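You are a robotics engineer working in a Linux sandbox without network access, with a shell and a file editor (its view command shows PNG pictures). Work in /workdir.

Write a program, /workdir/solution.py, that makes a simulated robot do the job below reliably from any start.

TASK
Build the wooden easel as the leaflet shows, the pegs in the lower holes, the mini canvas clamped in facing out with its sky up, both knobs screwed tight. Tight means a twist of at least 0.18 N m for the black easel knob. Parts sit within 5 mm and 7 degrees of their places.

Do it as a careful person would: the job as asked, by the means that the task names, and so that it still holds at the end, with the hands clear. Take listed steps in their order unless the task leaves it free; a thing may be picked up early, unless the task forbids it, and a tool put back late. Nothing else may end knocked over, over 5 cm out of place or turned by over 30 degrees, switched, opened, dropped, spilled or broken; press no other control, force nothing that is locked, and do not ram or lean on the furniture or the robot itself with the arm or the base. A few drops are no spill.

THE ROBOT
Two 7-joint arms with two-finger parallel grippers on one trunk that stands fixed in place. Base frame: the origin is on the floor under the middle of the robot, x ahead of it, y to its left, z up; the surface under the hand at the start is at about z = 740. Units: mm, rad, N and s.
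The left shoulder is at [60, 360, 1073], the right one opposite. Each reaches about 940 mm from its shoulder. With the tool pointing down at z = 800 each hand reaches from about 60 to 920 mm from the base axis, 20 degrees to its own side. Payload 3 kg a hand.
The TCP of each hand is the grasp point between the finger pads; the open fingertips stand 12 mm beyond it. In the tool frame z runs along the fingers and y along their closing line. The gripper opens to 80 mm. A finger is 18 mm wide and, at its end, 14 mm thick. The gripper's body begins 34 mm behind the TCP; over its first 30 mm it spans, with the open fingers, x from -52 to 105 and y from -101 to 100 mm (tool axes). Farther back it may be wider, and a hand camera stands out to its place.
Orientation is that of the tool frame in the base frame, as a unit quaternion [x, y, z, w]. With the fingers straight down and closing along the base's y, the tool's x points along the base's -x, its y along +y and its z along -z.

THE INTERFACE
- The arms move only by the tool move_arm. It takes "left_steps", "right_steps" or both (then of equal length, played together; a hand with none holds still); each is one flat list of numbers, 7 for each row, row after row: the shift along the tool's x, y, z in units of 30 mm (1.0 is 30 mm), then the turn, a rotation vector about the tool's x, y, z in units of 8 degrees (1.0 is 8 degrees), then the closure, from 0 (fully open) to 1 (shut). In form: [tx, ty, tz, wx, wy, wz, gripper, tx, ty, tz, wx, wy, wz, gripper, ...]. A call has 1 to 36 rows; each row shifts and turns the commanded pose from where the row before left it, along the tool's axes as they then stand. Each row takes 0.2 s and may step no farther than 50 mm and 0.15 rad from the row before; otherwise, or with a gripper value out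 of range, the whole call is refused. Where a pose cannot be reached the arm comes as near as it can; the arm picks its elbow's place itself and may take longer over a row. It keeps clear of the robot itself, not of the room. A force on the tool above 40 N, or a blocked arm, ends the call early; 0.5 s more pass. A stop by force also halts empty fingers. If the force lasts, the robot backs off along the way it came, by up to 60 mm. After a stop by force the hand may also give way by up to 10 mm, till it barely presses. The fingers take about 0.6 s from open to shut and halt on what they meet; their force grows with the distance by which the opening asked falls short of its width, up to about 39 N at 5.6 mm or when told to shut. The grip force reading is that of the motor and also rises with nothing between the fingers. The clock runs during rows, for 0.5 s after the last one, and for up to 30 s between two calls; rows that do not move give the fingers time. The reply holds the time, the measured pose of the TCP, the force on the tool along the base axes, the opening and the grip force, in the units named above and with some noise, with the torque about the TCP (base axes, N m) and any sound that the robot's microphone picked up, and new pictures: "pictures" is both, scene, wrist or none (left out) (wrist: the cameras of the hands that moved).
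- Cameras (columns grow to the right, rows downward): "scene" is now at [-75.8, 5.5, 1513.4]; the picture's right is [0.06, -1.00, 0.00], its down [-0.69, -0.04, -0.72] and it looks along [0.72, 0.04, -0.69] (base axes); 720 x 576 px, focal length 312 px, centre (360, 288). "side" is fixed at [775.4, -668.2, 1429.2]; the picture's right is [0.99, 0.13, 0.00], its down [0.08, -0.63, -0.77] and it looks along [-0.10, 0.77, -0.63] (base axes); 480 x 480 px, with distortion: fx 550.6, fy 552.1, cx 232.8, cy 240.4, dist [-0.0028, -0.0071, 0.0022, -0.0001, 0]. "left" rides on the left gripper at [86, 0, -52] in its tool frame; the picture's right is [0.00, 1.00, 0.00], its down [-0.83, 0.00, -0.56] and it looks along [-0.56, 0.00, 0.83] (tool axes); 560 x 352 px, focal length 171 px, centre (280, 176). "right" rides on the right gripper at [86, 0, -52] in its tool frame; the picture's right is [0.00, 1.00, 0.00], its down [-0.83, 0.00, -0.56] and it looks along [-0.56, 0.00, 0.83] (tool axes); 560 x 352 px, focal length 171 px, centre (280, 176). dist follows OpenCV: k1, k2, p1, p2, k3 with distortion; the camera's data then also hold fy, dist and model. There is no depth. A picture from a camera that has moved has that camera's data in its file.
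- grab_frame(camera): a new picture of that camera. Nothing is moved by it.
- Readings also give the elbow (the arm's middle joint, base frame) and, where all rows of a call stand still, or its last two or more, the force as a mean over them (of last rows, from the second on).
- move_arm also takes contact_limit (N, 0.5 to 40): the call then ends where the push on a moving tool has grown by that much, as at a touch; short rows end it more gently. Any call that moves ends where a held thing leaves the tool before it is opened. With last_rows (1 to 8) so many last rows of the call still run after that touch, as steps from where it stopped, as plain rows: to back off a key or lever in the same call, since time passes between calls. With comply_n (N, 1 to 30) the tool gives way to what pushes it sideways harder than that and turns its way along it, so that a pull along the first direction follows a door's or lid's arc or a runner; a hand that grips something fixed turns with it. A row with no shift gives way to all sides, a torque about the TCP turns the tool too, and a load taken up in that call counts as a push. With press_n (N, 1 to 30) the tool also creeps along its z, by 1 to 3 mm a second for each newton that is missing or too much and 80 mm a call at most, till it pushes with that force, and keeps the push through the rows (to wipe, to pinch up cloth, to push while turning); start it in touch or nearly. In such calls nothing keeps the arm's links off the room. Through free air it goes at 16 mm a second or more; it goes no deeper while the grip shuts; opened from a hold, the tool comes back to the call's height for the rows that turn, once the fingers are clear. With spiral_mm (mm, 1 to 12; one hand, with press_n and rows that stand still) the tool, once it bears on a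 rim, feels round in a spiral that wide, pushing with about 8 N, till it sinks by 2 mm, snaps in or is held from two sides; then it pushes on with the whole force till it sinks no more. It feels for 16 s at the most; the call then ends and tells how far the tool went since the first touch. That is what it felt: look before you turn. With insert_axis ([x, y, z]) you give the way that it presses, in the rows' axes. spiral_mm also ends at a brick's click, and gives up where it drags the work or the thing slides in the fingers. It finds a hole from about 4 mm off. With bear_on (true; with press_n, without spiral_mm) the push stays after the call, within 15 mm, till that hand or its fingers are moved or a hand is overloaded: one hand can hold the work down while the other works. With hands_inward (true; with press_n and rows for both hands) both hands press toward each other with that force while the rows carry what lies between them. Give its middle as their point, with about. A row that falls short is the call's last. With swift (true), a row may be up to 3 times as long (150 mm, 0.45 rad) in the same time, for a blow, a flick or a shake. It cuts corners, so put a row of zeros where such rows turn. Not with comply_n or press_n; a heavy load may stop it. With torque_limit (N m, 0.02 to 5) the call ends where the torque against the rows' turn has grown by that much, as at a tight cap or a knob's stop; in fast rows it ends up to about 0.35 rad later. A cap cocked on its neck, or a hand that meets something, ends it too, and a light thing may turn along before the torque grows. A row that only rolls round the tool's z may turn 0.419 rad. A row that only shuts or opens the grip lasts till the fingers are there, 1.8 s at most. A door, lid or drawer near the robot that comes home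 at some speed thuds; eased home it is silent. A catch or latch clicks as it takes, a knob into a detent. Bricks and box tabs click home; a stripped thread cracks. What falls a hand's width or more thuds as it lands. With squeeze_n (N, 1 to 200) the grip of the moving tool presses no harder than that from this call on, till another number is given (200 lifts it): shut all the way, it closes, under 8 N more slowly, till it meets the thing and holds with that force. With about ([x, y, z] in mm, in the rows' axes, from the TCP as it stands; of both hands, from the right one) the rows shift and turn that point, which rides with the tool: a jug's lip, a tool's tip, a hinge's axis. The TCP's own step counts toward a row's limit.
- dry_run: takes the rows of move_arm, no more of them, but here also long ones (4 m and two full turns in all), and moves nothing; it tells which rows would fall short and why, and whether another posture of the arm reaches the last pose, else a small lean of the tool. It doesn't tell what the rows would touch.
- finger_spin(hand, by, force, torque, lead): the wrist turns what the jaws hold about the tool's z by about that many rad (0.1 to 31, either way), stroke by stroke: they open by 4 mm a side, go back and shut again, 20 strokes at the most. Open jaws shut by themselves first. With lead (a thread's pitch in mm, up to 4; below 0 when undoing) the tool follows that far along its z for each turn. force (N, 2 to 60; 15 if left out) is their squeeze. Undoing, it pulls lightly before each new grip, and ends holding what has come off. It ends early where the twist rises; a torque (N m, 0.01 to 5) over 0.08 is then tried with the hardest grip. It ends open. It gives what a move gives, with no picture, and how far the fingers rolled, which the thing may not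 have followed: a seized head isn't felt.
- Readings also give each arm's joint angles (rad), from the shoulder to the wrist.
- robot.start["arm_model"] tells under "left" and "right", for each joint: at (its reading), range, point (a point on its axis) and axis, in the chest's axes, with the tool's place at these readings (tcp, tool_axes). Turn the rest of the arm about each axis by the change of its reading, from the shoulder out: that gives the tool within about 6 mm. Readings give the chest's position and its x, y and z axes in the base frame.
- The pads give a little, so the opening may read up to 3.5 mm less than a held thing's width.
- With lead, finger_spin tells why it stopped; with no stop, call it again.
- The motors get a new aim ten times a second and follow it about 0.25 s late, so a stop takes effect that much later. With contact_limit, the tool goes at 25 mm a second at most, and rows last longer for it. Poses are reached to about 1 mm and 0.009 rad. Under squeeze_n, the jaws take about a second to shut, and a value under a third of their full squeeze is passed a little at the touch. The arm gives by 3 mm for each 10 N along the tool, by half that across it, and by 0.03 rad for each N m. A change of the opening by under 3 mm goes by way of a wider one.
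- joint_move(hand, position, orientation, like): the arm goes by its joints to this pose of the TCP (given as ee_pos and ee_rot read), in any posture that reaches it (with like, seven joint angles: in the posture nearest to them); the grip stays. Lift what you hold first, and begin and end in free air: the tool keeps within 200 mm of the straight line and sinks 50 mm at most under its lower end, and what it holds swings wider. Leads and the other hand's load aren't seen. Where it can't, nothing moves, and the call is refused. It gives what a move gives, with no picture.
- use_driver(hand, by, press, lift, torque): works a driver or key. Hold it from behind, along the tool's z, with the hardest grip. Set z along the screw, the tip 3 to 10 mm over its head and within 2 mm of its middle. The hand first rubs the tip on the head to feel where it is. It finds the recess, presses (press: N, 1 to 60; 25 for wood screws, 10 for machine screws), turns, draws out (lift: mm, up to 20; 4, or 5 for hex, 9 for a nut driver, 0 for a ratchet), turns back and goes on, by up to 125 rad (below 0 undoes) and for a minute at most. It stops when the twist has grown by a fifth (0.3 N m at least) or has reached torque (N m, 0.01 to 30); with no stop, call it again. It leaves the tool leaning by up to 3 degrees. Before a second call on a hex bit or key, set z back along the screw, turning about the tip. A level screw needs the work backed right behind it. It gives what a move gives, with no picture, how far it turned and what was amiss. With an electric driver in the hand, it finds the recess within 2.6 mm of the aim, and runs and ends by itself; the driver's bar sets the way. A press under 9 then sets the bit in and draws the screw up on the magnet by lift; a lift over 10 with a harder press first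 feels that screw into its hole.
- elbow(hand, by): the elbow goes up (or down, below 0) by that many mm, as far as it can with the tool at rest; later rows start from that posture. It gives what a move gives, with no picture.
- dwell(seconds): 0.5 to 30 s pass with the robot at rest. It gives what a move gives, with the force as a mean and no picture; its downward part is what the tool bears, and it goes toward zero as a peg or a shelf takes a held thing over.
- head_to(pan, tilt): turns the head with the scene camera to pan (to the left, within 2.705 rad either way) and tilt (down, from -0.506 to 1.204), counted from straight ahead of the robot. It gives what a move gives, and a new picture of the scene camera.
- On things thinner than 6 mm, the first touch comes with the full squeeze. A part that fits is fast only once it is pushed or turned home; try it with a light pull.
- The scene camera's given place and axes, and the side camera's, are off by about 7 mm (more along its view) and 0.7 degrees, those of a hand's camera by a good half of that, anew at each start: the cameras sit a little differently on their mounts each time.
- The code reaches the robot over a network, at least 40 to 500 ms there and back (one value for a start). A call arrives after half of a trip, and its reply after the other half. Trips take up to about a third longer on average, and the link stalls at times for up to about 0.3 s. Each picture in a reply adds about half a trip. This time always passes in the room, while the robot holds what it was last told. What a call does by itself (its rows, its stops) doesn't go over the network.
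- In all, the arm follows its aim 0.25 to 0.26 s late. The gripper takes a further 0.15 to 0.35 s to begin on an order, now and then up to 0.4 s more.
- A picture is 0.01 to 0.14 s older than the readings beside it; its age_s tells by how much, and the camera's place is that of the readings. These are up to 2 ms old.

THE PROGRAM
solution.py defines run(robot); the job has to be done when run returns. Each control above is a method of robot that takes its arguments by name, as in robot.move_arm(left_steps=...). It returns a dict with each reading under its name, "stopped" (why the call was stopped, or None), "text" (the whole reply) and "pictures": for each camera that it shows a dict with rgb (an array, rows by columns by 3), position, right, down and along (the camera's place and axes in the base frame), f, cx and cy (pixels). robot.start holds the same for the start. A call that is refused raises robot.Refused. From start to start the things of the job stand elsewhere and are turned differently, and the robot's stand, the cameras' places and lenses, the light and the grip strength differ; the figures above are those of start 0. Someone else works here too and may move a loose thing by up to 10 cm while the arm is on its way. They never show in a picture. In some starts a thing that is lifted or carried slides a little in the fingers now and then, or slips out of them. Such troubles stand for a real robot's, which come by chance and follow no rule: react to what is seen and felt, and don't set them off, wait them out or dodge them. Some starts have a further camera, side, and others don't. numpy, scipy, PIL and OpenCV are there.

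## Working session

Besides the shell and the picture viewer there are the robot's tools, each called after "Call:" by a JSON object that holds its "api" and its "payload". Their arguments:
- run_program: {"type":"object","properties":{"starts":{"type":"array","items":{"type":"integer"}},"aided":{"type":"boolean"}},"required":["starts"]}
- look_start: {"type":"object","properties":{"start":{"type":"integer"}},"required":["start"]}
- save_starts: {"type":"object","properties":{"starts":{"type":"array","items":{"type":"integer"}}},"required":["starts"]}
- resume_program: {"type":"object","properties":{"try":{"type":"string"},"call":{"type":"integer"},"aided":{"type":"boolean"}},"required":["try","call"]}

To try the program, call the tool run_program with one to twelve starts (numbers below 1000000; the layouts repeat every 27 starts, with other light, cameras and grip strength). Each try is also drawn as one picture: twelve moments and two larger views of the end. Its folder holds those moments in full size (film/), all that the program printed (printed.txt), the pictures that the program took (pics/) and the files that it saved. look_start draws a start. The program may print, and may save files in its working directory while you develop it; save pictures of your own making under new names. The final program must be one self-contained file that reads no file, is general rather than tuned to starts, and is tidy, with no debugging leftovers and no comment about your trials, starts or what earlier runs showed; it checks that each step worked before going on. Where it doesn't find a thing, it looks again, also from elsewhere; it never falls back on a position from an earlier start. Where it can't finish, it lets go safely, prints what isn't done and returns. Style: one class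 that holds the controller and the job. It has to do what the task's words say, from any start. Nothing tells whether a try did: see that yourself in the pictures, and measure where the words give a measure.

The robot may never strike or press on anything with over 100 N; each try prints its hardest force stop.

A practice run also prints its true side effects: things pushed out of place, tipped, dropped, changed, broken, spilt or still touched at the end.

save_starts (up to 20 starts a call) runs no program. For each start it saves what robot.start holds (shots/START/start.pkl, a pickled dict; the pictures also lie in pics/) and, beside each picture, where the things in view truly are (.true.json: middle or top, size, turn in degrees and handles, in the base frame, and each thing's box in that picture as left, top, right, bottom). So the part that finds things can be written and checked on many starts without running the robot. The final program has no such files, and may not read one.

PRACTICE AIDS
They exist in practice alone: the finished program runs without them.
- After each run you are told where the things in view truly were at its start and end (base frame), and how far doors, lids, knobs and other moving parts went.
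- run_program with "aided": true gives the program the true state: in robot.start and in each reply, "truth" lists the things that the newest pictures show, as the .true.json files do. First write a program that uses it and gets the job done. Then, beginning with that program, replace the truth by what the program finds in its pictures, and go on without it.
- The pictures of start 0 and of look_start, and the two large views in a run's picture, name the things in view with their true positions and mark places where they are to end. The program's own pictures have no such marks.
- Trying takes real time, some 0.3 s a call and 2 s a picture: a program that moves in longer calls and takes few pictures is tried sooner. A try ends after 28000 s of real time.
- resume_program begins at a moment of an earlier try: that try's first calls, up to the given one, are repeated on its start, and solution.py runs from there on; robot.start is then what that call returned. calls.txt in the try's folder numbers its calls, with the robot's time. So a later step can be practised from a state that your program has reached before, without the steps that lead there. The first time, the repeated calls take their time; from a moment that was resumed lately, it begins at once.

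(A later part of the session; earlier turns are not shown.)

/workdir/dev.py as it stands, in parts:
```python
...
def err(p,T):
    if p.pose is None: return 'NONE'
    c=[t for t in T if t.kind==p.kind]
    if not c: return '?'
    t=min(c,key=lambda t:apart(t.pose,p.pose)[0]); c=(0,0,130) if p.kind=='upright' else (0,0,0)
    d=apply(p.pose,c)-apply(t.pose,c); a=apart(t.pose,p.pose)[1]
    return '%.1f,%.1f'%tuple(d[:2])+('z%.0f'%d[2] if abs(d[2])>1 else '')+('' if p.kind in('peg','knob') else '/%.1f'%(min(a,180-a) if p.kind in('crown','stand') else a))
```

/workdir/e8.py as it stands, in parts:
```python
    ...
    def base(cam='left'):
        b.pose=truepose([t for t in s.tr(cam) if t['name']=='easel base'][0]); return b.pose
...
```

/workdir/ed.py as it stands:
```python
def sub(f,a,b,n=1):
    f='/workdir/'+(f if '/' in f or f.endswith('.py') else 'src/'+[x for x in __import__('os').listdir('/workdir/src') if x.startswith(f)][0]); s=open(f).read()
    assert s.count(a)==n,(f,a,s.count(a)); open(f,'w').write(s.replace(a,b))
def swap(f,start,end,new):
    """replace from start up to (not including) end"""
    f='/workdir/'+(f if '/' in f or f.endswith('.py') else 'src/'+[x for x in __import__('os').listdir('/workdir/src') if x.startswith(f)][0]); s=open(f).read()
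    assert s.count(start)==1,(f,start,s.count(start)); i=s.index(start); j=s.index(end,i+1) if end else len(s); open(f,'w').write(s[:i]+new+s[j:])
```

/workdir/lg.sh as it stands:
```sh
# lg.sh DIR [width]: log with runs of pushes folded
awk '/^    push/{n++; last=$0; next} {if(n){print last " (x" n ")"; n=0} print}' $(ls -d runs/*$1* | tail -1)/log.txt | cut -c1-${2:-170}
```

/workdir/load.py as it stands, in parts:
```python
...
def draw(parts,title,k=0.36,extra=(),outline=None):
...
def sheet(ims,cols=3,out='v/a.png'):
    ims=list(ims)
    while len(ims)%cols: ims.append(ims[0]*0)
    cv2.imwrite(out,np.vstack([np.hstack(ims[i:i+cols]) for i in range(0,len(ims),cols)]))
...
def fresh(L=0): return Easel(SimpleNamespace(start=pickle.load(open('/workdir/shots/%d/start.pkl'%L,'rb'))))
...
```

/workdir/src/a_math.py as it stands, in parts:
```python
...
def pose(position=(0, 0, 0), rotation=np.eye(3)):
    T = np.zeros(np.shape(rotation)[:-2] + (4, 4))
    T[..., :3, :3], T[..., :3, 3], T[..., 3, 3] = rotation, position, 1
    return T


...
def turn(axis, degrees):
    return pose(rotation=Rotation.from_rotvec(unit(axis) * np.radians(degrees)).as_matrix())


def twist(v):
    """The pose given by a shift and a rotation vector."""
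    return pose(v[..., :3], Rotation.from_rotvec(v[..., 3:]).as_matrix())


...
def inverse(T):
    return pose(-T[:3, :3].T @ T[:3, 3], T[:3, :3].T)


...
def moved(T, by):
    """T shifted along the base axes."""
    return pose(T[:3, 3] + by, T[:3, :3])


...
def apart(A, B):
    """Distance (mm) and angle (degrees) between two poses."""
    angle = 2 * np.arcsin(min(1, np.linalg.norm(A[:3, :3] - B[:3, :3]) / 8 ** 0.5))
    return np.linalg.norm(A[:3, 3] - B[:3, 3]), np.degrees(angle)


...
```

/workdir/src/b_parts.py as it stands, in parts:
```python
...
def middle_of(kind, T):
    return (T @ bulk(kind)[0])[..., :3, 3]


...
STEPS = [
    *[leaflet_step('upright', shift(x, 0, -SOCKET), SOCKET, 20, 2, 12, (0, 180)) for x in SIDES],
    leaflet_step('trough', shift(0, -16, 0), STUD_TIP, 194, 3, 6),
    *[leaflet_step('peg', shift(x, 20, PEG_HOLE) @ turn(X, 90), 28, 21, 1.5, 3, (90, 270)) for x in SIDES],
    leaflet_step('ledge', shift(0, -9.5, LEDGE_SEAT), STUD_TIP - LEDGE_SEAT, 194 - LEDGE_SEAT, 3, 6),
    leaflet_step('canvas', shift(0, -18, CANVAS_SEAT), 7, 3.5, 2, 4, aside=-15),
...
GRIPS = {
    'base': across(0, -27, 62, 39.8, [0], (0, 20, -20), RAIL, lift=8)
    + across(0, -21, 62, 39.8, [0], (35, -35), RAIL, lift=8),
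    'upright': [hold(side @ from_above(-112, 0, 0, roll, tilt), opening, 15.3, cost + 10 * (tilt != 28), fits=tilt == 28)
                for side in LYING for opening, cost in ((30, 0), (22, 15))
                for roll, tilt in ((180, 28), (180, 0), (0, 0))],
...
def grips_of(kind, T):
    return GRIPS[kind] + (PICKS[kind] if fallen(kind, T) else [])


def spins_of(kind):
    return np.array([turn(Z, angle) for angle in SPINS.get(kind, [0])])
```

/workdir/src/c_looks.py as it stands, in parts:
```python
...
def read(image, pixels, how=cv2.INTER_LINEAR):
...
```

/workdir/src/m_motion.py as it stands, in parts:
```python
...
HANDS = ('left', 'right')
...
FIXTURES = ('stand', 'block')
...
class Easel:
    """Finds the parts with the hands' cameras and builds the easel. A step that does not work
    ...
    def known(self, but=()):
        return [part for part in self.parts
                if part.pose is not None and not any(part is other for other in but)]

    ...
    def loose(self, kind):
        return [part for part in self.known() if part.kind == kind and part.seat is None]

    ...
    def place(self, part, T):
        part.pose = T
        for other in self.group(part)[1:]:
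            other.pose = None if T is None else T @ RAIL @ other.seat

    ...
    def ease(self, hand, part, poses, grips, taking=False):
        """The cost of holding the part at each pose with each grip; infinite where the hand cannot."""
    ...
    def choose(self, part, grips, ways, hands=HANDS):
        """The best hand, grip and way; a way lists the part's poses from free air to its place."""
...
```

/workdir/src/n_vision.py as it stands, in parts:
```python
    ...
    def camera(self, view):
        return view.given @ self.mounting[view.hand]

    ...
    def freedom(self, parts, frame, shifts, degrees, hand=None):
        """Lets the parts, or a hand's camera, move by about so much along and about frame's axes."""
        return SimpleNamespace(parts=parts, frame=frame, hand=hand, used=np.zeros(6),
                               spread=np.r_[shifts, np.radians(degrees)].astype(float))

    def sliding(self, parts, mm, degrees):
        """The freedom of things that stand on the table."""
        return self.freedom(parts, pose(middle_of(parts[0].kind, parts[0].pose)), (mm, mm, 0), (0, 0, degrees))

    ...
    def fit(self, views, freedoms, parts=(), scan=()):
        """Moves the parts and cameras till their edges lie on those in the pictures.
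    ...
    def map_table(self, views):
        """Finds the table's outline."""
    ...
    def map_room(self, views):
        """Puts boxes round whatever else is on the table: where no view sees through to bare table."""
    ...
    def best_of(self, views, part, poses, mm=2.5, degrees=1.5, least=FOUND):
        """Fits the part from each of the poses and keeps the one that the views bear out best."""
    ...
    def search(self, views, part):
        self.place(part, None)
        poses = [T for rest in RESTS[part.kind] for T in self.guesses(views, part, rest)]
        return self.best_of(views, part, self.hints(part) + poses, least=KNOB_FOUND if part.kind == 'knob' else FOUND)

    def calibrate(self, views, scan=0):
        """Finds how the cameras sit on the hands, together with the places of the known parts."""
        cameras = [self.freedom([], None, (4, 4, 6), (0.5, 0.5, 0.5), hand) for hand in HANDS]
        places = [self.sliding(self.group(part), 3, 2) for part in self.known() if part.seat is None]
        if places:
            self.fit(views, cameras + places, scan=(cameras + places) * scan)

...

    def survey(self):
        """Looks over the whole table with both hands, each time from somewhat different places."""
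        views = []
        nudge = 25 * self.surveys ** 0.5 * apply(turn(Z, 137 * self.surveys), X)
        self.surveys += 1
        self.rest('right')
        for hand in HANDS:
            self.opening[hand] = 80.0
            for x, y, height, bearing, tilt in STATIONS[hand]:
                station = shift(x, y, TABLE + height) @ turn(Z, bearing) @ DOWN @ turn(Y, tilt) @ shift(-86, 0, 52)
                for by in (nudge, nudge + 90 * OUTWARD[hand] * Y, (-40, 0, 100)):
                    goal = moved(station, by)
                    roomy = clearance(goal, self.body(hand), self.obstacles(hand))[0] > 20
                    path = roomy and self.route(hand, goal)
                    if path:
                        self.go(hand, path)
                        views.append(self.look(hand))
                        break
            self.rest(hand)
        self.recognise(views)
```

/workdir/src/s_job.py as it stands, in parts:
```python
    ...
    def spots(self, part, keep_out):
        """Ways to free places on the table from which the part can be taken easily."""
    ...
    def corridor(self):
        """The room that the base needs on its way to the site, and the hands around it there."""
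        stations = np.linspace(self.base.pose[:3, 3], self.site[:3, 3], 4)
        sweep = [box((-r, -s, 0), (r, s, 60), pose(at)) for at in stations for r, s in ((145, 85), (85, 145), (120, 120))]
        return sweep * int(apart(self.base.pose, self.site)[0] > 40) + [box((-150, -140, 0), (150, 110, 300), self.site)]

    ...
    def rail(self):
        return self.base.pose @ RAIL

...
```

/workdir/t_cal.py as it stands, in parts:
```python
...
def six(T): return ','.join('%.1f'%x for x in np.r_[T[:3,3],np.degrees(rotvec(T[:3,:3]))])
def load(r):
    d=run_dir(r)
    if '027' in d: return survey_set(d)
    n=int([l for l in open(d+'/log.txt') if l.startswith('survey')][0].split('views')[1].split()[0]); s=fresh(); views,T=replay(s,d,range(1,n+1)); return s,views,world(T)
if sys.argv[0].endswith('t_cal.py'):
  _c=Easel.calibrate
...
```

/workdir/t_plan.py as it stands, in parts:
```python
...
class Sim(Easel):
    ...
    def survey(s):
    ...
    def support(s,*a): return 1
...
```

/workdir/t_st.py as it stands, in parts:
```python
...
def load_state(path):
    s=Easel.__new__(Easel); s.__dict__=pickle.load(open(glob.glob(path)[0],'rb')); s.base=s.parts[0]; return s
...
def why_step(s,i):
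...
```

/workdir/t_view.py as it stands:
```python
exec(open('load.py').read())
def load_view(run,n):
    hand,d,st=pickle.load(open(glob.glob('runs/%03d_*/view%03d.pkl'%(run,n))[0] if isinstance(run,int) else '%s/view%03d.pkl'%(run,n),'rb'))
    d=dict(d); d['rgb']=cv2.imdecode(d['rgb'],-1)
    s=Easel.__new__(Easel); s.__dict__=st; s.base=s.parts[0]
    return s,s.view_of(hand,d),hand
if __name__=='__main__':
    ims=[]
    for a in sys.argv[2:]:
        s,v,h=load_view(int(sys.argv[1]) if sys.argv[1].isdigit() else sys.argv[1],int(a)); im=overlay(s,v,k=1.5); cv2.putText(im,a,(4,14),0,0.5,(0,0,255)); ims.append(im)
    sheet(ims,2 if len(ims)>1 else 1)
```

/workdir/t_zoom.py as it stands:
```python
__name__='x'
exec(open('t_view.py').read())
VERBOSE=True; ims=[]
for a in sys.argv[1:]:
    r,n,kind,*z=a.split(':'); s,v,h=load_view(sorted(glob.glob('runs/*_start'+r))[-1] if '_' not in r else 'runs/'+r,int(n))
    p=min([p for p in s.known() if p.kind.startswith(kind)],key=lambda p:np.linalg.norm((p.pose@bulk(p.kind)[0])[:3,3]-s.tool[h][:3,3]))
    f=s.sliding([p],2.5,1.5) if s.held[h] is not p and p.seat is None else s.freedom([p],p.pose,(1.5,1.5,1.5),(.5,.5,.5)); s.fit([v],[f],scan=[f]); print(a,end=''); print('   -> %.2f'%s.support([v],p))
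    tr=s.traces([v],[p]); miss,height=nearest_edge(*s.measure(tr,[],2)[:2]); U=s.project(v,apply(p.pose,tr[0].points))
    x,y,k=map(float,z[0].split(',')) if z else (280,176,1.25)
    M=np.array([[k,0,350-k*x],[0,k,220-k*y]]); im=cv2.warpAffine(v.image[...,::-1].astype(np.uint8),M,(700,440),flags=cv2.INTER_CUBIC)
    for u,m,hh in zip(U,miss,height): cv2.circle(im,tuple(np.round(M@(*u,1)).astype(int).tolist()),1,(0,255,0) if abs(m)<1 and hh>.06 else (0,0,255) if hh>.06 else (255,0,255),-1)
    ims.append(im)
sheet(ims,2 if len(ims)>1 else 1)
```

```bash
cd /workdir; cat > e_c10f.py <<'EOF'
from ed import *
swap('n_','    def calibrate(self, views, scan=0):','    def survey(self):','''    def calibrate(self, views):
        """Finds how the cameras sit on the hands, together with the places of the known parts."""
        for _ in range(8 * bool(self.known())):
            cameras = [self.freedom([], None, (4, 4, 6), (0.5, 0.5, 0.5), hand) for hand in HANDS]
            freedoms = cameras + [self.sliding([part], 3, 2) for part in self.known()]
            self.fit(views, freedoms, scan=freedoms)
            if max(np.abs(camera.used).max() for camera in cameras) < 0.1:
                break

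    def recognise(self, views):
        """Checks the parts that are known, and searches for the others."""
        first = not self.known()
        if first:
            self.map_table(views)
            for parts in ([self.base], self.parts):
                for part in parts:
                    self.search(views, part)
                self.calibrate(views)
            self.map_table(views)
        for part in self.known():
            if part.seat is None:
                self.best_of(views, part, [part.pose])
        for part in self.parts:
            if part.pose is None and part.seat is None:
                plain = first or self.base.pose is None or part.kind in FIXTURES
                (self.search if plain else self.recover)(views, part)
        self.map_room(views)

''')
EOF
python e_c10f.py; cat > t_cal2.py <<'EOF'
__name__='x'
exec(open('t_cal.py').read())
Easel.map_room=lambda s,v: None
for r in sys.argv[2:]:
    s,views,T=load(r); t=time.time(); s.recognise(views); M=dict(s.mounting); G=[v.given for v in views]; tone=s.table_tone
    def rep(s): return 'm %.2f'%np.mean([s.support(views,p) if p.pose is not None else 0 for p in s.parts])+' base '+err(s.base,T)
    print(r,'%.0fs'%(time.time()-t),rep(s),*[six(M[h]) for h in HANDS],flush=True); rng=np.random.default_rng(int(r))
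    for i in range(int(sys.argv[1])):
        E={h:twist(np.r_[rng.normal(0,(4.5,4.5,6)),np.radians(rng.normal(0,.5,3))]) for h in HANDS}
        for v,g in zip(views,G): v.given=g@M[v.hand]@inverse(E[v.hand])
        s=fresh(); t=time.time(); s.recognise(views); d=max(apart(s.mounting[h],E[h])[0] for h in HANDS)
        print('   ','BAD' if d>1.5 else 'ok','%.1f %.0fs'%(d,time.time()-t),rep(s),*[six(E[h]) for h in HANDS]*(d>1.5),flush=True)
EOF
export OMP_NUM_THREADS=1 OPENBLAS_NUM_THREADS=1; (python t_cal2.py 5 171 172 175 > v/c0.txt 2>&1 &); for r in 170 179; do sh lg.sh 041_start$r 190 | grep -v "^   [a-z]* [0-9.]* " | awk '/TAKE.*knob/{f=1} f' | head -48; echo; done
```

```text
TAKE c797 t1568 knob right firm0 
  confirm v166 m0.73 d0.5,0.1 e0.5,-1.5,0.0 t0
  held w26.7 f34 0.4,0.0,0.5|0.0,-0.0,0.0
  inspect v168 m8.8,7.5 base d1.2,0.1 e0.8,0.6,-0.1 y-0.0 t0/0 knob d-0.8,-0.1,1.4 e0.2,-1.9,1.4 t10 lean -0.2,-1.5 -0.8,-0.0
    push -0.2,-0.4,15.4>6: 0.9,0.1,7.3 F1.0,1.4,1.5 (x1)
   ! c825 the twist at the wrist rose to the torque asked for []
  inspect v170 m9.2,7.0 base d1.7,0.1 e0.9,-1.1,-0.1 y0.0 t0/0 knob d1.8,-1.0,0.5 e1.4,-1.2,0.6 t10 lean 2.3,-3.4 -0.4,0.4
  inspect v172 m8.9 base d2.2,0.2 e0.0,0.9,-0.1 y-0.2 t0/0 lean -0.1,0.2 0.3,0.2
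  inspect v174 m9.0 base d0.7,0.2 e-0.6,0.6,-0.1 y0.1 t0/0 lean 1.5,-1.0 -0.9,-0.6
  inspect v176 m8.8 base d0.6,0.3 e-0.5,-0.0,-0.1 y0.3 t0/0 lean 1.7,-1.2 -0.8,-0.8
TAKE c872 t1862 knob right firm0 
  confirm v177 m0.73 d0.4,0.1 e0.5,-0.5,0.0 t0
  held w25.7 f34 0.2,0.0,0.4|0.0,-0.2,0.0
DROP knob 621.8,-316.1,1026.8|0.2,-0.2,30.4
   ! c885 None ['heard: thud']
TROUBLE c885 the knob was dropped for practice @ fit_part>carry>travel>go>lose
survey c938 t1982 cpu9 views11 room110 4.0,3.0,-1.6|-0.4,0.2,-0.4 1.4,-0.1,-1.9|0.4,-0.0,0.3
TAKE c938 t1982 knob right firm115 >690,-220,180
  confirm v191 m0.74 d0.8,0.4 e-0.1,-1.2,0.4 t90
  held w25.7 f34 -0.0,0.0,-0.4|0.0,0.0,0.0
    push 0.4,-0.6,44.1>-8: 0.5,-0.7,0.0 F-0.7,-0.1,0.1 (x1)
  confirm v192 m0.78 d3.9,0.5 e0.7,-1.8,0.4 t90
TAKE c958 t2042 knob right firm100 >690,-220,0
  confirm v193 m0.61 d0.7,0.2 e1.4,-1.4,0.4 t90
  held w25.1 f34 0.6,0.0,0.7|0.0,-0.3,0.0
    push 0.8,-0.6,45.4>-8: 0.8,-0.4,0.7 F1.2,0.5,-0.3 (x1)
  confirm v194 m0.67 d3.1,1.4 e-0.0,-1.2,0.4 t90
TAKE c977 t2092 knob right firm100 >690,-220,0
  confirm v195 m0.67 d0.9,0.2 e0.8,-1.4,0.4 t90
  held w25.6 f34 -0.3,0.0,-0.1|0.0,-0.0,0.0
    push 1.0,0.3,45.1>-8: 1.0,-0.1,0.1 F0.4,0.1,0.6 (x1)
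  confirm v196 m0.66 d3.9,1.0 e0.0,-0.3,0.4 t90
TAKE c996 t2143 knob right firm100 >690,-220,0
  confirm v197 m0.52 d1.0,0.2 e1.0,-0.7,0.4 t90
  held w25.4 f34 0.1,0.0,-0.3|0.0,0.1,0.0
    push -0.4,-0.0,44.6>-8: -1.1,-0.2,0.4 F-0.1,0.5,-0.3 (x1)
  confirm v198 m0.65 d3.5,0.1 e0.6,-0.9,0.4 t90
TAKE c1013 t2187 knob right firm100 >690,-220,0
  confirm v199 m0.55 d0.8,0.3 e1.3,-1.2,0.4 t90
  held w25.3 f34 -0.4,0.0,-0.1|0.0,-0.1,0.0
    push -0.3,-0.1,45.5>-8: 0.4,0.1,0.3 F-0.7,0.7,-0.6 (x1)
  confirm v200 m0.68 d3.8,0.5 e0.8,-1.0,0.4 t90
TROUBLE c1032 the knob cannot be brought to its place @ fit_part
survey c1069 t2294 cpu1 views11 room97 4.0,3.0,-1.6|-0.4,0.2,-0.4 1.4,-0.1,-1.9|0.4,-0.0,0.3
TAKE c1069 t2294 knob right firm100 >690,-220,0
  confirm v212 m0.59 d0.4,1.0 e1.7,-0.8,0.4 t90
  held w25.4 f34 0.2,0.0,0.0|0.0,0.3,0.0
    push 0.2,-1.0,45.4>-8: 0.7,-0.7,0.1 F-0.6,-0.3,0.7 (x1)

TAKE c706 t1322 knob right press0 >675,-268,0
  confirm v129 m0.77 d0.8,0.1 e0.2,0.8,0.0 t0
  held w0.0 f33 1.8,-2.5,-5.2|0.1,-0.1,0.1
  confirm v130 m0.77 d2.0,0.2 e0.7,0.5,0.0 t0
TAKE c720 t1358 knob right press0 >704,-266,0
  confirm v131 m0.76 d0.4,0.0 e0.5,0.2,0.0 t0
  held w0.0 f33 1.1,-0.1,-5.3|-0.0,-0.2,-0.0
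  confirm v132 m0.76 d0.7,0.0 e-0.0,0.6,0.0 t0
TAKE c733 t1387 knob right press0 >733,-266,0
  confirm v133 m0.75 d0.2,0.1 e-0.1,0.8,0.0 t0
  held w0.0 f34 -0.9,-3.0,-5.5|0.1,0.1,-0.1
  confirm v134 m0.78 d1.1,0.1 e-0.1,1.2,0.0 t0
TAKE c746 t1417 knob right press0 >762,-266,0
  confirm v135 m0.75 d0.2,0.1 e-0.2,1.1,0.0 t0
  held w0.0 f33 0.4,-2.6,-5.4|0.1,-0.2,-0.3
  confirm v136 m0.78 d1.5,0.1 e0.7,1.1,0.0 t0
TAKE c759 t1448 knob right press0 >791,-265,0
  confirm v137 m0.76 d0.3,0.1 e0.4,1.2,0.0 t0
  held w0.0 f33 -0.9,0.1,-5.5|-0.2,-0.3,-0.1
  confirm v138 m0.78 d0.4,0.0 e0.3,1.0,0.0 t0
TROUBLE c772 the knob cannot be brought to its place @ fit_part
survey c847 t1632 cpu17 views11 room161 -1.9,1.4,2.5|0.4,-0.1,-0.5 0.9,-0.9,3.4|-0.3,-0.2,-0.1
TAKE c847 t1632 knob right press0 >731,-265,0
  confirm v158 m0.79 d0.2,0.0 e0.3,1.0,0.0 t0
  held w0.0 f34 -1.4,0.5,-5.3|0.1,0.1,-0.2
  confirm v159 m0.73 d2.3,0.2 e0.4,0.9,0.0 t0
TAKE c860 t1662 knob right press0 >733,-237,0
  confirm v160 m0.75 d0.1,0.0 e0.5,0.8,0.0 t0
  held w0.0 f33 0.8,-0.3,-5.4|-0.2,-0.1,0.1
  confirm v161 m0.75 d3.4,0.3 e-0.1,0.9,0.0 t0
TAKE c873 t1690 knob right press0 >719,-214,0
  confirm v162 m0.77 d0.3,0.1 e0.1,0.6,0.0 t0
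  held w0.0 f33 0.6,-1.0,-5.3|-0.1,-0.1,0.1
  confirm v163 m0.00 d- NONE
TROUBLE c884 the knob is not where it was @ fit_part>draw_near>relocate>set_down>confirm>confirm
survey c963 t1890 cpu24 views11 room130 -1.9,1.4,2.5|0.4,-0.1,-0.5 0.9,-0.9,3.4|-0.3,-0.2,-0.1
TROUBLE c963 the knob is not to be seen @ fit_part
survey c1041 t2061 cpu23 views11 room154 -1.9,1.4,2.5|0.4,-0.1,-0.5 0.9,-0.9,3.4|-0.3,-0.2,-0.1
TROUBLE c1041 the knob is not to be seen @ fit_part
CAP
```

```bash
cd /workdir; cat > t_k1.py <<'EOF'
exec(open('t_st.py').read())
s=load_state('runs/041_start179/task12.pkl'); 
for p in s.parts:
    if p.seat is not None: p.step=STEPS[p.step.number]
print(s.base.pose[:3,3]); why_step(s,9); why_step(s,10)
for x in (640,650,660):
  for y in (-20,10,40,70):
    b=moved(s.base.pose,(x,y,740)-s.base.pose[:3,3]); s.place(s.base,b); p=s.loose('knob')[0]
    print(x,y,[(h[0],[round(s.ease(h,p,[s.rail()@st.seat@turn(Z,a) for a in st.turns],GRIPS['knob'][:1]).min(),0) for st in STEPS[9:]]) for h in HANDS])
s=load_state('runs/041_start179/task12.pkl'); t=load_state('runs/041_start170/trouble1032.pkl'); sheet([draw(q.parts,'',0.45,q.room,q.outline) for q in (s,t)],2)
EOF
export OMP_NUM_THREADS=1 OPENBLAS_NUM_THREADS=1; python t_k1.py | cut -c1-200; cat v/c0.txt
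```

```text
[662.2  40.8 740. ]
knob [ 616. -268.  772.]
left take [inf] place [inf]
right take [24.] place [inf]
knob [ 627.5 -221.5  772. ]
left take [inf] place [inf]
right take [24.] place [inf]
knob [ 616. -268.  772.]
left take [inf] place [10.9]
right take [24.] place [inf]
knob [ 627.5 -221.5  772. ]
left take [inf] place [10.9]
right take [24.] place [inf]
640 -20 [('l', [np.float64(inf), np.float64(11.0)]), ('r', [np.float64(10.0), np.float64(inf)])]
640 10 [('l', [np.float64(inf), np.float64(11.0)]), ('r', [np.float64(10.0), np.float64(inf)])]
640 40 [('l', [np.float64(inf), np.float64(11.0)]), ('r', [np.float64(23.0), np.float64(inf)])]
640 70 [('l', [np.float64(32.0), np.float64(11.0)]), ('r', [np.float64(inf), np.float64(inf)])]
650 -20 [('l', [np.float64(inf), np.float64(24.0)]), ('r', [np.float64(10.0), np.float64(inf)])]
650 10 [('l', [np.float64(inf), np.float64(11.0)]), ('r', [np.float64(16.0), np.float64(inf)])]
650 40 [('l', [np.float64(inf), np.float64(11.0)]), ('r', [np.float64(44.0), np.float64(inf)])]
650 70 [('l', [np.float64(inf), np.float64(11.0)]), ('r', [np.float64(inf), np.float64(inf)])]
660 -20 [('l', [np.float64(inf), np.float64(45.0)]), ('r', [np.float64(12.0), np.float64(inf)])]
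660 10 [('l', [np.float64(inf), np.float64(19.0)]), ('r', [np.float64(35.0), np.float64(inf)])]
660 40 [('l', [np.float64(inf), np.float64(11.0)]), ('r', [np.float64(inf), np.float64(inf)])]
660 70 [('l', [np.float64(inf), np.float64(11.0)]), ('r', [np.float64(inf), np.float64(inf)])]
```

View /workdir/v/a.png

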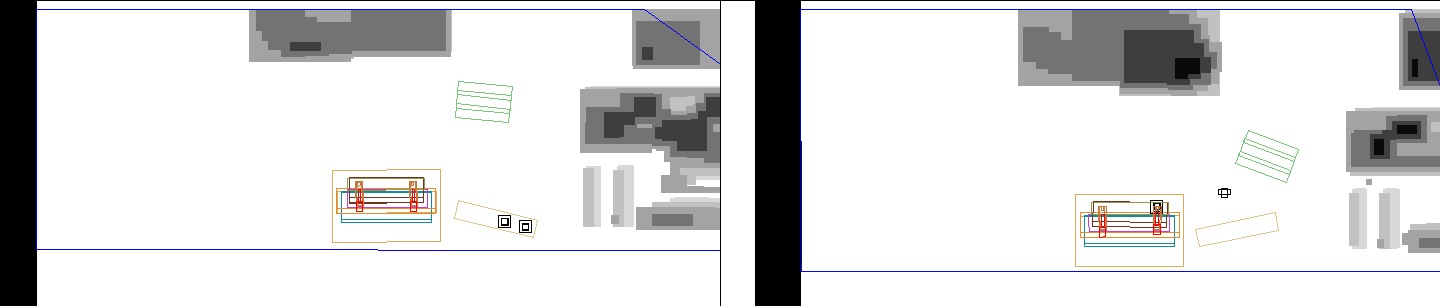

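```bash
cd /workdir; cat > t_k2.py <<'EOF'
exec(open('t_st.py').read())
s=load_state('runs/041_start170/trouble1032.pkl')
for p in s.parts:
    if p.seat is not None: p.step=STEPS[p.step.number]
p=s.loose('knob')[0]; print(p.pose.round(2)); ways=s.spots(p,s.corridor())
import collections; print(collections.Counter((tuple(middle_of('knob',w.poses[-1])[:2].round().astype(int).tolist()),int(round(np.degrees(np.arccos(w.poses[-1][2,2]))))) for w in ways))
G=grips_of('knob',p.pose)
for h in HANDS:
    tk=s.ease(h,p,p.pose@spins_of('knob'),G,True); I=np.nonzero(np.isfinite(tk.min(0)))[0]
    st=[w.poses[-1] for w in ways if w.poses[-1][2,2]>.9]
    print(h,[(int(i),int(G[i].cost),int(tk[:,i].min()),int(np.isfinite(s.ease(h,p,st,[G[i]])).sum())) for i in I])
_r=Easel.rehearse
def r(s,plan):
    ok=_r(s,plan); print(plan.hand,plan.grip.cost,int(plan.cost),plan.way.poses[-1][2,2].round(2),bool(ok)); return ok
Easel.rehearse=r; s.choose(p,G,ways)
EOF
export OMP_NUM_THREADS=1 OPENBLAS_NUM_THREADS=1; python t_k2.py | cut -c1-400; cat v/c0.txt
```

```text
[[   0.    -0.     1.   681.8]
 [   0.     1.     0.  -221.1]
 [  -1.     0.     0.   753.4]
 [   0.     0.     0.     1. ]]
Counter({((690, -220), 15): 16, ((690, -220), 75): 16, ((690, -220), 105): 16, ((690, -260), 15): 16, ((690, -260), 75): 16, ((690, -260), 105): 16, ((660, -380), 15): 16, ((660, -380), 75): 16, ((660, -380), 105): 16, ((600, -400), 15): 16, ((600, -400), 75): 16, ((600, -400), 105): 16, ((690, -220), 0): 8, ((690, -260), 0): 8, ((660, -380), 0): 8, ((600, -400), 0): 8})
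left []
right [(4, 130, 0, 0), (5, 115, 0, 0), (6, 100, 9, 0), (14, 100, 9, 0), (15, 115, 0, 0), (16, 130, 0, 0), (26, 159, 0, 0), (27, 159, 0, 0), (28, 160, 0, 0), (29, 160, 0, 0), (30, 160, 0, 0), (31, 160, 0, 0), (32, 159, 7, 0), (33, 159, 0, 0), (34, 160, 43, 0), (35, 160, 16, 0), (36, 160, 0, 0), (37, 160, 34, 0)]
right 100.0 187 0.26 True
171 39s m 0.80 base -0.8,-0.3/0.4 -0.7,-5.4,-0.4,-0.2,-0.4,0.4 -0.9,4.6,0.0,-0.0,-0.5,-0.2
```

```bash
cd /workdir; f() { sh lg.sh 041_start$1 200 | grep -v "^   [a-z]* [0-9.]* " | grep -B$3 -A$4 "$2"; echo ----; }; f 176 "does not reach" 9 3; f 172 "meets something" 2 4; f 181 "does not lie" 14 6; f 182 "not go home" 4 8;  f 178 "40 N\|force" 4 2; cat v/c0.txt
```

```text
  confirm v25 m0.65 d0.3,0.0 e-0.7,0.9,0.0 t0
  held w13.1 f35 0.4,0.0,-0.1|0.0,0.2,0.0
    push -0.2,0.7,44.3>-8: -2.0,-2.5,-0.5 F-0.2,0.1,0.2 (x1)
  confirm v26 m0.35 d2.0,0.0 e-0.6,0.8,0.0 t0
TAKE c138 t290 canvas right firm18 >783,-239,-82
  confirm v27 m0.93 d0.1,0.0 e-2.6,1.5,0.5 y0.1 t0/0
  confirm v28 m0.90 d2.3,0.2 e-2.3,2.7,-0.5 y-0.1 t0/1
  held w15.6 f35 0.4,0.0,-0.1|0.0,-0.3,-0.0
    push -0.8,-0.0,44.9>-8: -0.2,-1.2,22.3 F0.4,0.3,0.6 (x1)
TROUBLE c152 the canvas does not reach the table @ gather_pegs>reach_past_canvas>relocate>set_down
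    push 0.9,-1.6,45.9>-8: 1.3,-1.3,0.6 F-0.2,0.0,-0.5 (x1)
  confirm v29 m0.94 d0.6,0.0 e-2.0,1.4,0.5 y0.1 t0/0
survey c202 t392 cpu2 views12 room138 0.8,-3.1,1.4|0.1,0.1,-0.4 0.1,0.7,2.2|-0.1,0.2,0.1
----
TAKE c164 t323 trough left firm0 
  confirm v34 m0.93 d0.9,0.2 e0.2,-1.0,0.0 y0.3 t0/0
TROUBLE c169 the hand meets something on its way to the trough @ fit_part>take>take>take
survey c212 t408 cpu2 views11 room149 -3.0,0.3,-0.7|0.6,-0.3,-0.1 -2.9,1.7,-2.0|0.4,0.0,0.4
TAKE c212 t408 trough left firm0 
  confirm v46 m0.93 d0.8,0.1 e0.5,-1.4,0.0 y0.3 t0/0
  confirm v47 m0.81 d1.6,0.1 e-0.0,-0.9,0.0 y0.4 t0/0
----
DROP peg 755.3,-206.8,898.6|0.7,0.1,-150.0
   ! c348 None ['heard: thud']
TROUBLE c348 the peg was dropped for practice @ fit_part>carry>travel>go>lose
  inspect v83 m9.1,0.0 base d0.2,0.0 e-0.0,0.3,-0.1 y0.5 t0/0 peg d0.2,0.0,-1.2 e0.2,118.5,-0.7 t84 lean -4.0,0.8 -3.4,1.2
survey c410 t748 cpu12 views11 room98 -3.0,-1.3,-2.4|0.3,-0.5,0.2 0.9,2.9,-1.0|-0.0,-0.1,0.1
TAKE c410 t748 peg left firm70 >600,220,0
  confirm v88 m0.58 d0.7,0.1 e-0.8,0.0,-0.0 t90
  held w12.8 f26 -0.4,0.0,0.2|0.0,-0.0,-0.0
    push -1.4,0.3,43.7>-8: -1.9,1.4,0.7 F0.1,-0.5,0.3 (x1)
  confirm v89 m0.32 d4.1,0.0 e-1.0,-0.1,0.0 t0
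TAKE c429 t824 peg left firm0 
  confirm v90 m0.53 d2.9,0.0 e1.5,1.3,0.0 t0
  held w13.1 f26 -0.6,0.0,-0.8|0.0,0.1,0.0
  inspect v92 m9.1,2.2 base d0.8,0.0 e0.3,0.9,-0.1 y0.5 t0/0 peg d0.0,0.2,0.4 e-1.2,-0.1,-1.1 t80 lean -2.6,0.2 -2.6,0.5
TROUBLE c447 the peg does not lie in the fingers as it should @ fit_part>take_aim
    push 0.5,-0.8,45.2>-8: 0.2,-0.7,0.1 F0.3,0.3,-0.3 (x1)
  confirm v93 m0.49 d1.1,0.0 e1.5,0.8,0.0 t0
survey c493 t937 cpu2 views11 room94 -3.0,-1.3,-2.4|0.3,-0.5,0.2 0.9,2.9,-1.0|-0.0,-0.1,0.1
TAKE c493 t937 peg left firm0 
  confirm v105 m0.51 d1.6,0.0 e1.2,0.7,0.0 t0
  held w13.1 f26 -0.5,0.0,0.3|0.0,0.3,0.0
----
  inspect v169 m9.1 base d0.9,0.1 e-2.3,-2.0,-0.1 y0.2 t0/0 lean 0.0,-0.0 0.3,-0.2
  inspect v171 m9.0 base d2.5,0.1 e-0.6,-0.1,-0.1 y0.3 t0/0 lean -0.4,0.0 0.4,-0.2
  inspect v173 m8.9 base d0.4,0.2 e-0.4,0.2,-0.1 y0.1 t0/0 lean -0.8,-0.7 -0.0,-0.9
  inspect v175 m8.7 base d0.5,0.1 e-0.6,-0.2,-0.1 y0.2 t0/0 lean -0.3,-0.6 -1.3,-2.5
TROUBLE c1024 a peg does not go home @ press_pegs>press_peg
survey c1069 t2118 cpu2 views11 room136 -2.8,-2.1,-10.2|0.2,0.1,0.1 2.0,-5.4,-5.3|-0.2,-0.2,0.6
  inspect v188 m8.7 base d1.4,0.0 e-2.2,-1.6,-0.1 y0.3 t0/0 lean -0.4,-0.7 0.0,-0.8
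  inspect v190 m9.1 base d1.5,0.3 e-1.9,-0.1,-0.1 y0.0 t0/0 lean -2.5,3.2 -0.7,-0.4
  inspect v192 m8.8 base d0.4,0.1 e-1.5,-0.4,-0.1 y0.1 t0/0 lean 0.7,-1.8 -1.5,-2.6
  inspect v194 m9.1 base d0.6,0.0 e-1.7,0.2,-0.1 y0.1 t0/0 lean 1.3,-2.0 0.1,-0.2
  inspect v196 m9.0 base d0.9,0.1 e-1.7,-0.6,-0.1 y0.2 t0/0 lean -0.0,-0.3 -1.5,-2.2
  inspect v198 m8.5 base d1.5,0.1 e-0.4,0.0,-0.1 y0.2 t0/0 lean 0.6,0.0 -0.4,-0.2
   final trough 0.4,-0.2,-0.8 0.8 m0.53 e-0.4,0.6,-0.7 y0.2 t9/9
----
    push -0.9,1.2,45.3>-8: -0.9,0.4,2.1 F-1.4,-0.2,0.7 (x1)
  confirm v92 m0.68 d4.1,1.4 e-0.2,-0.4,0.0 t90
TAKE c467 t941 peg left firm102 >600,220,89
  confirm v93 m0.71 d3.1,0.0 e2.2,-2.4,0.0 t90
   ! c472 stopped in row 8 (left hand): the force on the tool passed its limit at 40 N (the readings are from after the stop); the commanded pose is now the measured one []
  held w12.9 f30 -1.7,0.0,-0.4|0.0,-0.0,0.0
    push -0.7,-0.9,44.4>-8: -1.3,-0.2,-3.1 F-0.5,-0.6,0.4 (x1)
----
171 39s m 0.80 base -0.8,-0.3/0.4 -0.7,-5.4,-0.4,-0.2,-0.4,0.4 -0.9,4.6,0.0,-0.0,-0.5,-0.2
Traceback (most recent call last):
  File "/workdir/t_cal2.py", line 12, in <module>
    print('   ','BAD' if d>1.5 else 'ok','%.1f %.0fs'%(d,time.time()-t),rep(s),*[six(E[h]) for h in HANDS]*(d>1.5),flush=True)
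                                                                                ~~~~~~~~~~~~~~~~~~~~~~~~~~^^~~~~~~
TypeError: can't multiply sequence by non-int of type 'numpy.bool'
```

```bash
cd /workdir; export OMP_NUM_THREADS=1 OPENBLAS_NUM_THREADS=1; sed -i 's/\*(d>1.5)/*int(d>1.5)/' t_cal2.py; (python t_cal2.py 6 171 172 175 > v/c0.txt 2>&1 &); m() { awk -v a=$2 -v b=$3 '$1>=a && $1<=b' runs/041_start$1/moves.txt | cut -c1-150; echo; }; m 178 467 476; m 172 165 170;  m 182 1008 1025; python t_zoom.py 178:93:peg 181:91:peg 181:92:peg 181:89:peg
```

```text
467 973.9 l 582.1,241.4,901.6 F -0.5,0.2,-0.3 T -0.1,0.0,-0.2 w25.7  go>go>go
468 975.3 l 586.6,238.2,795.1 F -0.6,-0.2,0.6 T 0.3,-0.1,0.2 w25.7  go>go>go
470 976.7 l 588.7,232.0,783.8 F 0.0,-0.7,0.7 T 0.1,0.0,0.1 w25.7  take>take
471 979.3 l 599.1,223.2,755.1 F 0.9,-0.4,-0.6 T 0.2,0.3,0.1 w25.7 STOP take>take
472 980.3 l 599.0,223.2,755.1 F -0.2,-0.5,0.5 T 0.2,0.2,0.1 w25.7  take>take
473 981.5 l 599.0,223.2,755.1 F 0.4,0.4,-0.4 T 0.1,0.2,0.0 w12.9  take>take>fingers
474 983.4 l 598.5,222.6,800.0 F -0.5,0.2,-0.5 T 0.3,-0.1,0.0 w12.9  take>take
475 988.3 l 600.5,227.6,828.4 F -0.4,0.1,0.3 T 0.0,0.3,-0.3 w12.9  go>go>go
476 989.6 l 599.5,227.4,826.6 F -0.7,-0.1,-0.1 T 0.3,-0.1,0.0 w12.9  go>go>go

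165 329.0 l 546.8,318.9,804.7 F -0.2,0.7,-0.7 T 0.0,-0.2,0.1 w17.3  go>go>go
167 330.4 l 551.2,310.1,787.6 F 1.0,-0.6,0.1 T 0.0,-0.2,0.1 w17.3  take>take
168 333.1 l 551.1,308.5,757.1 F -0.4,0.1,0.3 T -0.2,-0.3,-0.1 w17.3 STOP take>take
169 334.0 l 551.1,308.7,757.1 F -0.2,0.1,0.0 T -0.1,-0.2,0.0 w17.3  clear_hands>let_go>fingers
170 335.7 l 550.9,308.9,777.7 F -0.6,0.0,0.6 T 0.1,-0.2,0.0 w17.3  let_go>withdraw

1008 2023.7 r 512.8,-93.3,941.3 F -1.1,-0.7,0.6 T 0.1,-0.2,-0.4 w0.0  go>go>go
1009 2024.9 r 554.0,-71.4,860.4 F -1.6,-0.3,0.1 T -0.3,-0.1,0.1 w0.0  go>go>go
1012 2026.5 r 552.8,-71.5,861.6 F -0.2,0.4,0.4 T 0.3,0.0,0.0 w0.0  approach>settle
1013 2027.6 r 571.2,-71.4,843.6 F -0.7,-1.0,0.6 T 0.3,-0.3,0.0 w0.0  press_pegs>press_peg
1014 2028.4 r 577.9,-71.4,835.7 F 0.1,-0.4,-0.1 T 0.0,0.1,0.0 w0.0  press_pegs>press_peg
1015 2030.3 r 579.5,-71.4,834.5 F -1.6,-0.1,1.3 T 0.0,0.0,-0.2 w0.0 STOP press_pegs>press_peg
1016 2031.2 r 578.3,-71.9,835.8 F 0.9,-0.7,-0.4 T -0.3,0.1,-0.1 w0.0  press_pegs>press_peg
1017 2033.0 r 579.9,-71.1,834.8 F -1.1,-0.4,0.3 T 0.1,0.0,0.1 w0.0 STOP press_pegs>press_peg
1018 2033.8 r 578.0,-72.0,835.5 F 0.4,0.3,-0.7 T 0.1,-0.3,-0.1 w0.0  press_pegs>press_peg
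1019 2035.8 r 580.6,-70.9,833.4 F -1.6,-0.2,1.6 T 0.1,0.1,-0.2 w0.0 STOP press_pegs>press_peg
1020 2036.7 r 578.4,-72.1,835.7 F 0.1,0.6,0.5 T -0.4,0.1,0.2 w0.0  press_pegs>press_peg
1021 2038.6 r 581.8,-71.9,834.2 F -1.9,-0.1,1.0 T -0.3,0.3,-0.3 w0.0 STOP press_pegs>press_peg
1022 2040.1 r 566.7,-72.5,848.8 F 0.3,-0.2,0.1 T 0.0,0.2,0.0 w0.0  press_peg>withdraw
1023 2041.1 r 549.9,-73.2,866.1 F 0.5,0.0,-1.5 T -0.1,0.0,0.2 w0.0  press_peg>withdraw
1024 2042.5 l 665.0,-10.6,1033.0 F 0.4,-0.1,-0.7 T -0.1,-0.2,0.0 w0.0  clear_hands>withdraw
1025 2043.5 l 669.4,-10.3,1057.7 F -0.3,0.0,-0.1 T -0.1,-0.1,0.3 w0.0  clear_hands>withdraw

178:93:peg       peg [630.3 195.3 747. ] 0 [100. 100.  82.] 0.88 102
   -> 0.69
181:91:peg       peg [646.5 -69.9 824.1] -90 [ 76. 100.  68.] 0.74 70
   -> 0.46
181:92:peg       peg [604.5  48.7 830.9] -177 [100. 100.  90.] 0.91 78
   -> 0.71
181:89:peg       peg [595.4 221.  740. ] 0 [100.  48.  78.] 0.88 92
   -> 0.31
```

View /workdir/v/a.png

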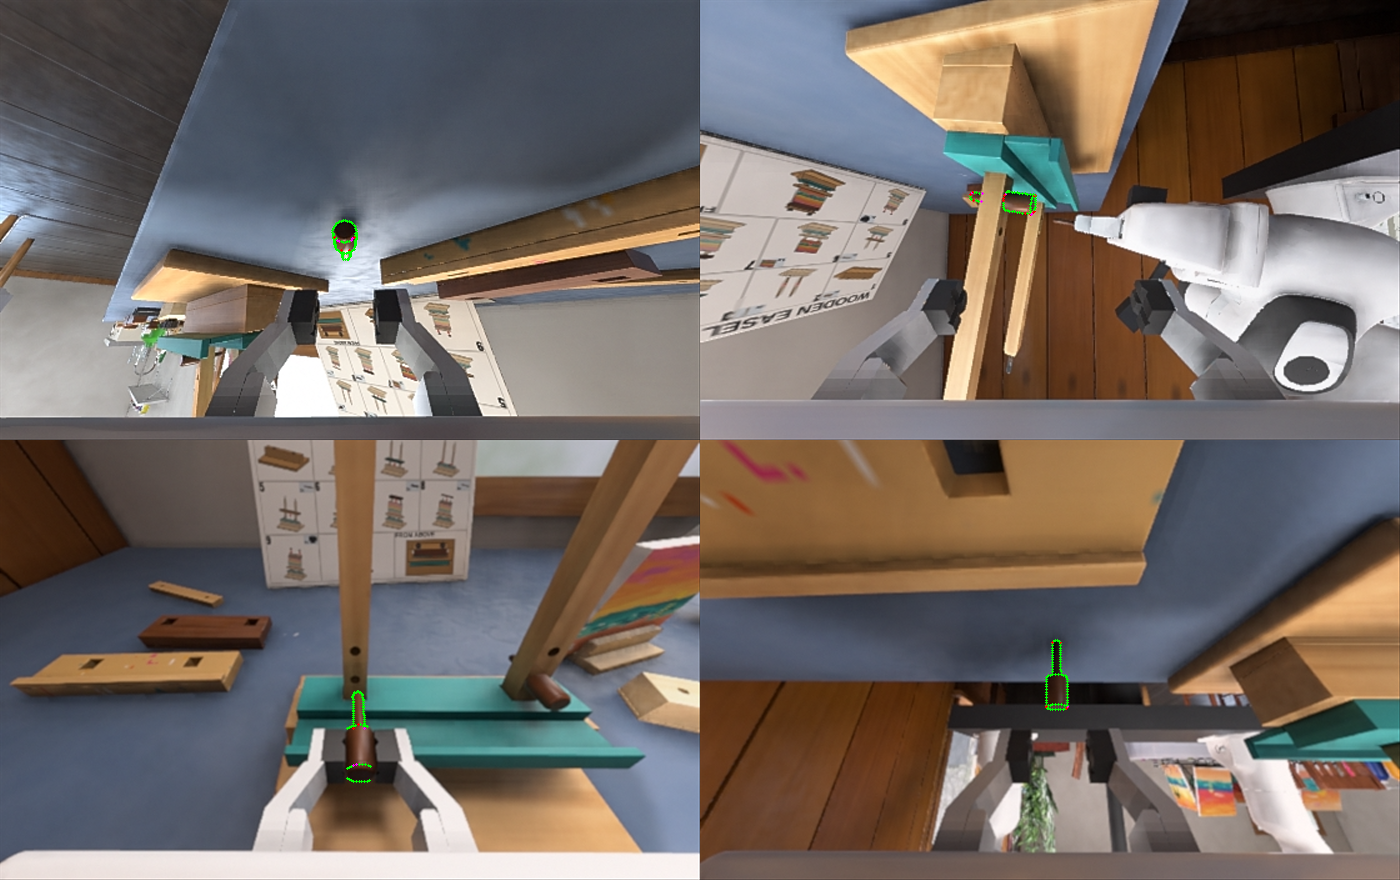

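```bash
cd /workdir; m() { awk -v a=$2 -v b=$3 '$1>=a && $1<=b' runs/041_start$1/moves.txt | cut -c1-150; echo; }; m 172 162 168; m 172 211 219; grep -n "stray" runs/041_start172/log.txt | head -5; sed -n '164,169p' runs/041_start172/calls.txt | cut -c1-260; cat v/c0.txt
```

```text
162 320.2 l 429.4,430.6,1069.9 F 0.8,-0.3,-0.5 T -0.1,-0.1,-0.1 w30.4  go>go>go
163 322.6 l 430.5,430.0,1070.1 F -0.5,-0.6,-0.1 T 0.2,0.5,-0.1 w30.4  att>fit_part>rest
164 327.4 l 549.4,312.4,900.2 F -0.6,0.1,0.4 T 0.2,-0.4,0.1 w17.3  go>go>go
165 329.0 l 546.8,318.9,804.7 F -0.2,0.7,-0.7 T 0.0,-0.2,0.1 w17.3  go>go>go
167 330.4 l 551.2,310.1,787.6 F 1.0,-0.6,0.1 T 0.0,-0.2,0.1 w17.3  take>take
168 333.1 l 551.1,308.5,757.1 F -0.4,0.1,0.3 T -0.2,-0.3,-0.1 w17.3 STOP take>take

211 408.2 r 429.3,-427.2,1071.8 F 0.0,1.0,-0.7 T -0.4,0.0,0.1 w79.9  go>go>go
212 415.9 l 550.5,313.6,904.7 F 0.0,1.0,0.5 T 0.2,0.1,0.0 w17.2  go>go>go
213 417.2 l 549.9,311.9,802.3 F 0.0,0.8,0.3 T -0.1,0.0,-0.2 w17.2  go>go>go
215 418.6 l 548.7,311.0,788.3 F -1.1,-0.1,0.3 T -0.1,-0.6,0.1 w17.2  take>take
216 421.0 l 548.4,310.8,757.3 F 0.5,0.5,-0.5 T 0.1,0.1,-0.2 w17.2  take>take
217 421.9 l 549.7,312.5,757.1 F 0.2,-1.3,2.9 T 0.2,-0.3,-0.1 w17.2  take>settle
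218 423.3 l 550.0,312.5,757.3 F 0.2,-0.1,3.2 T -2.5,0.0,-1.2 w5.7  take>take>fingers

164 327.4 s move_arm
165 329.0 s move_arm
166 329.2 s grab_frame
167 330.4 s move_arm
168 333.1 s move_arm
169 334.0 s move_arm
```

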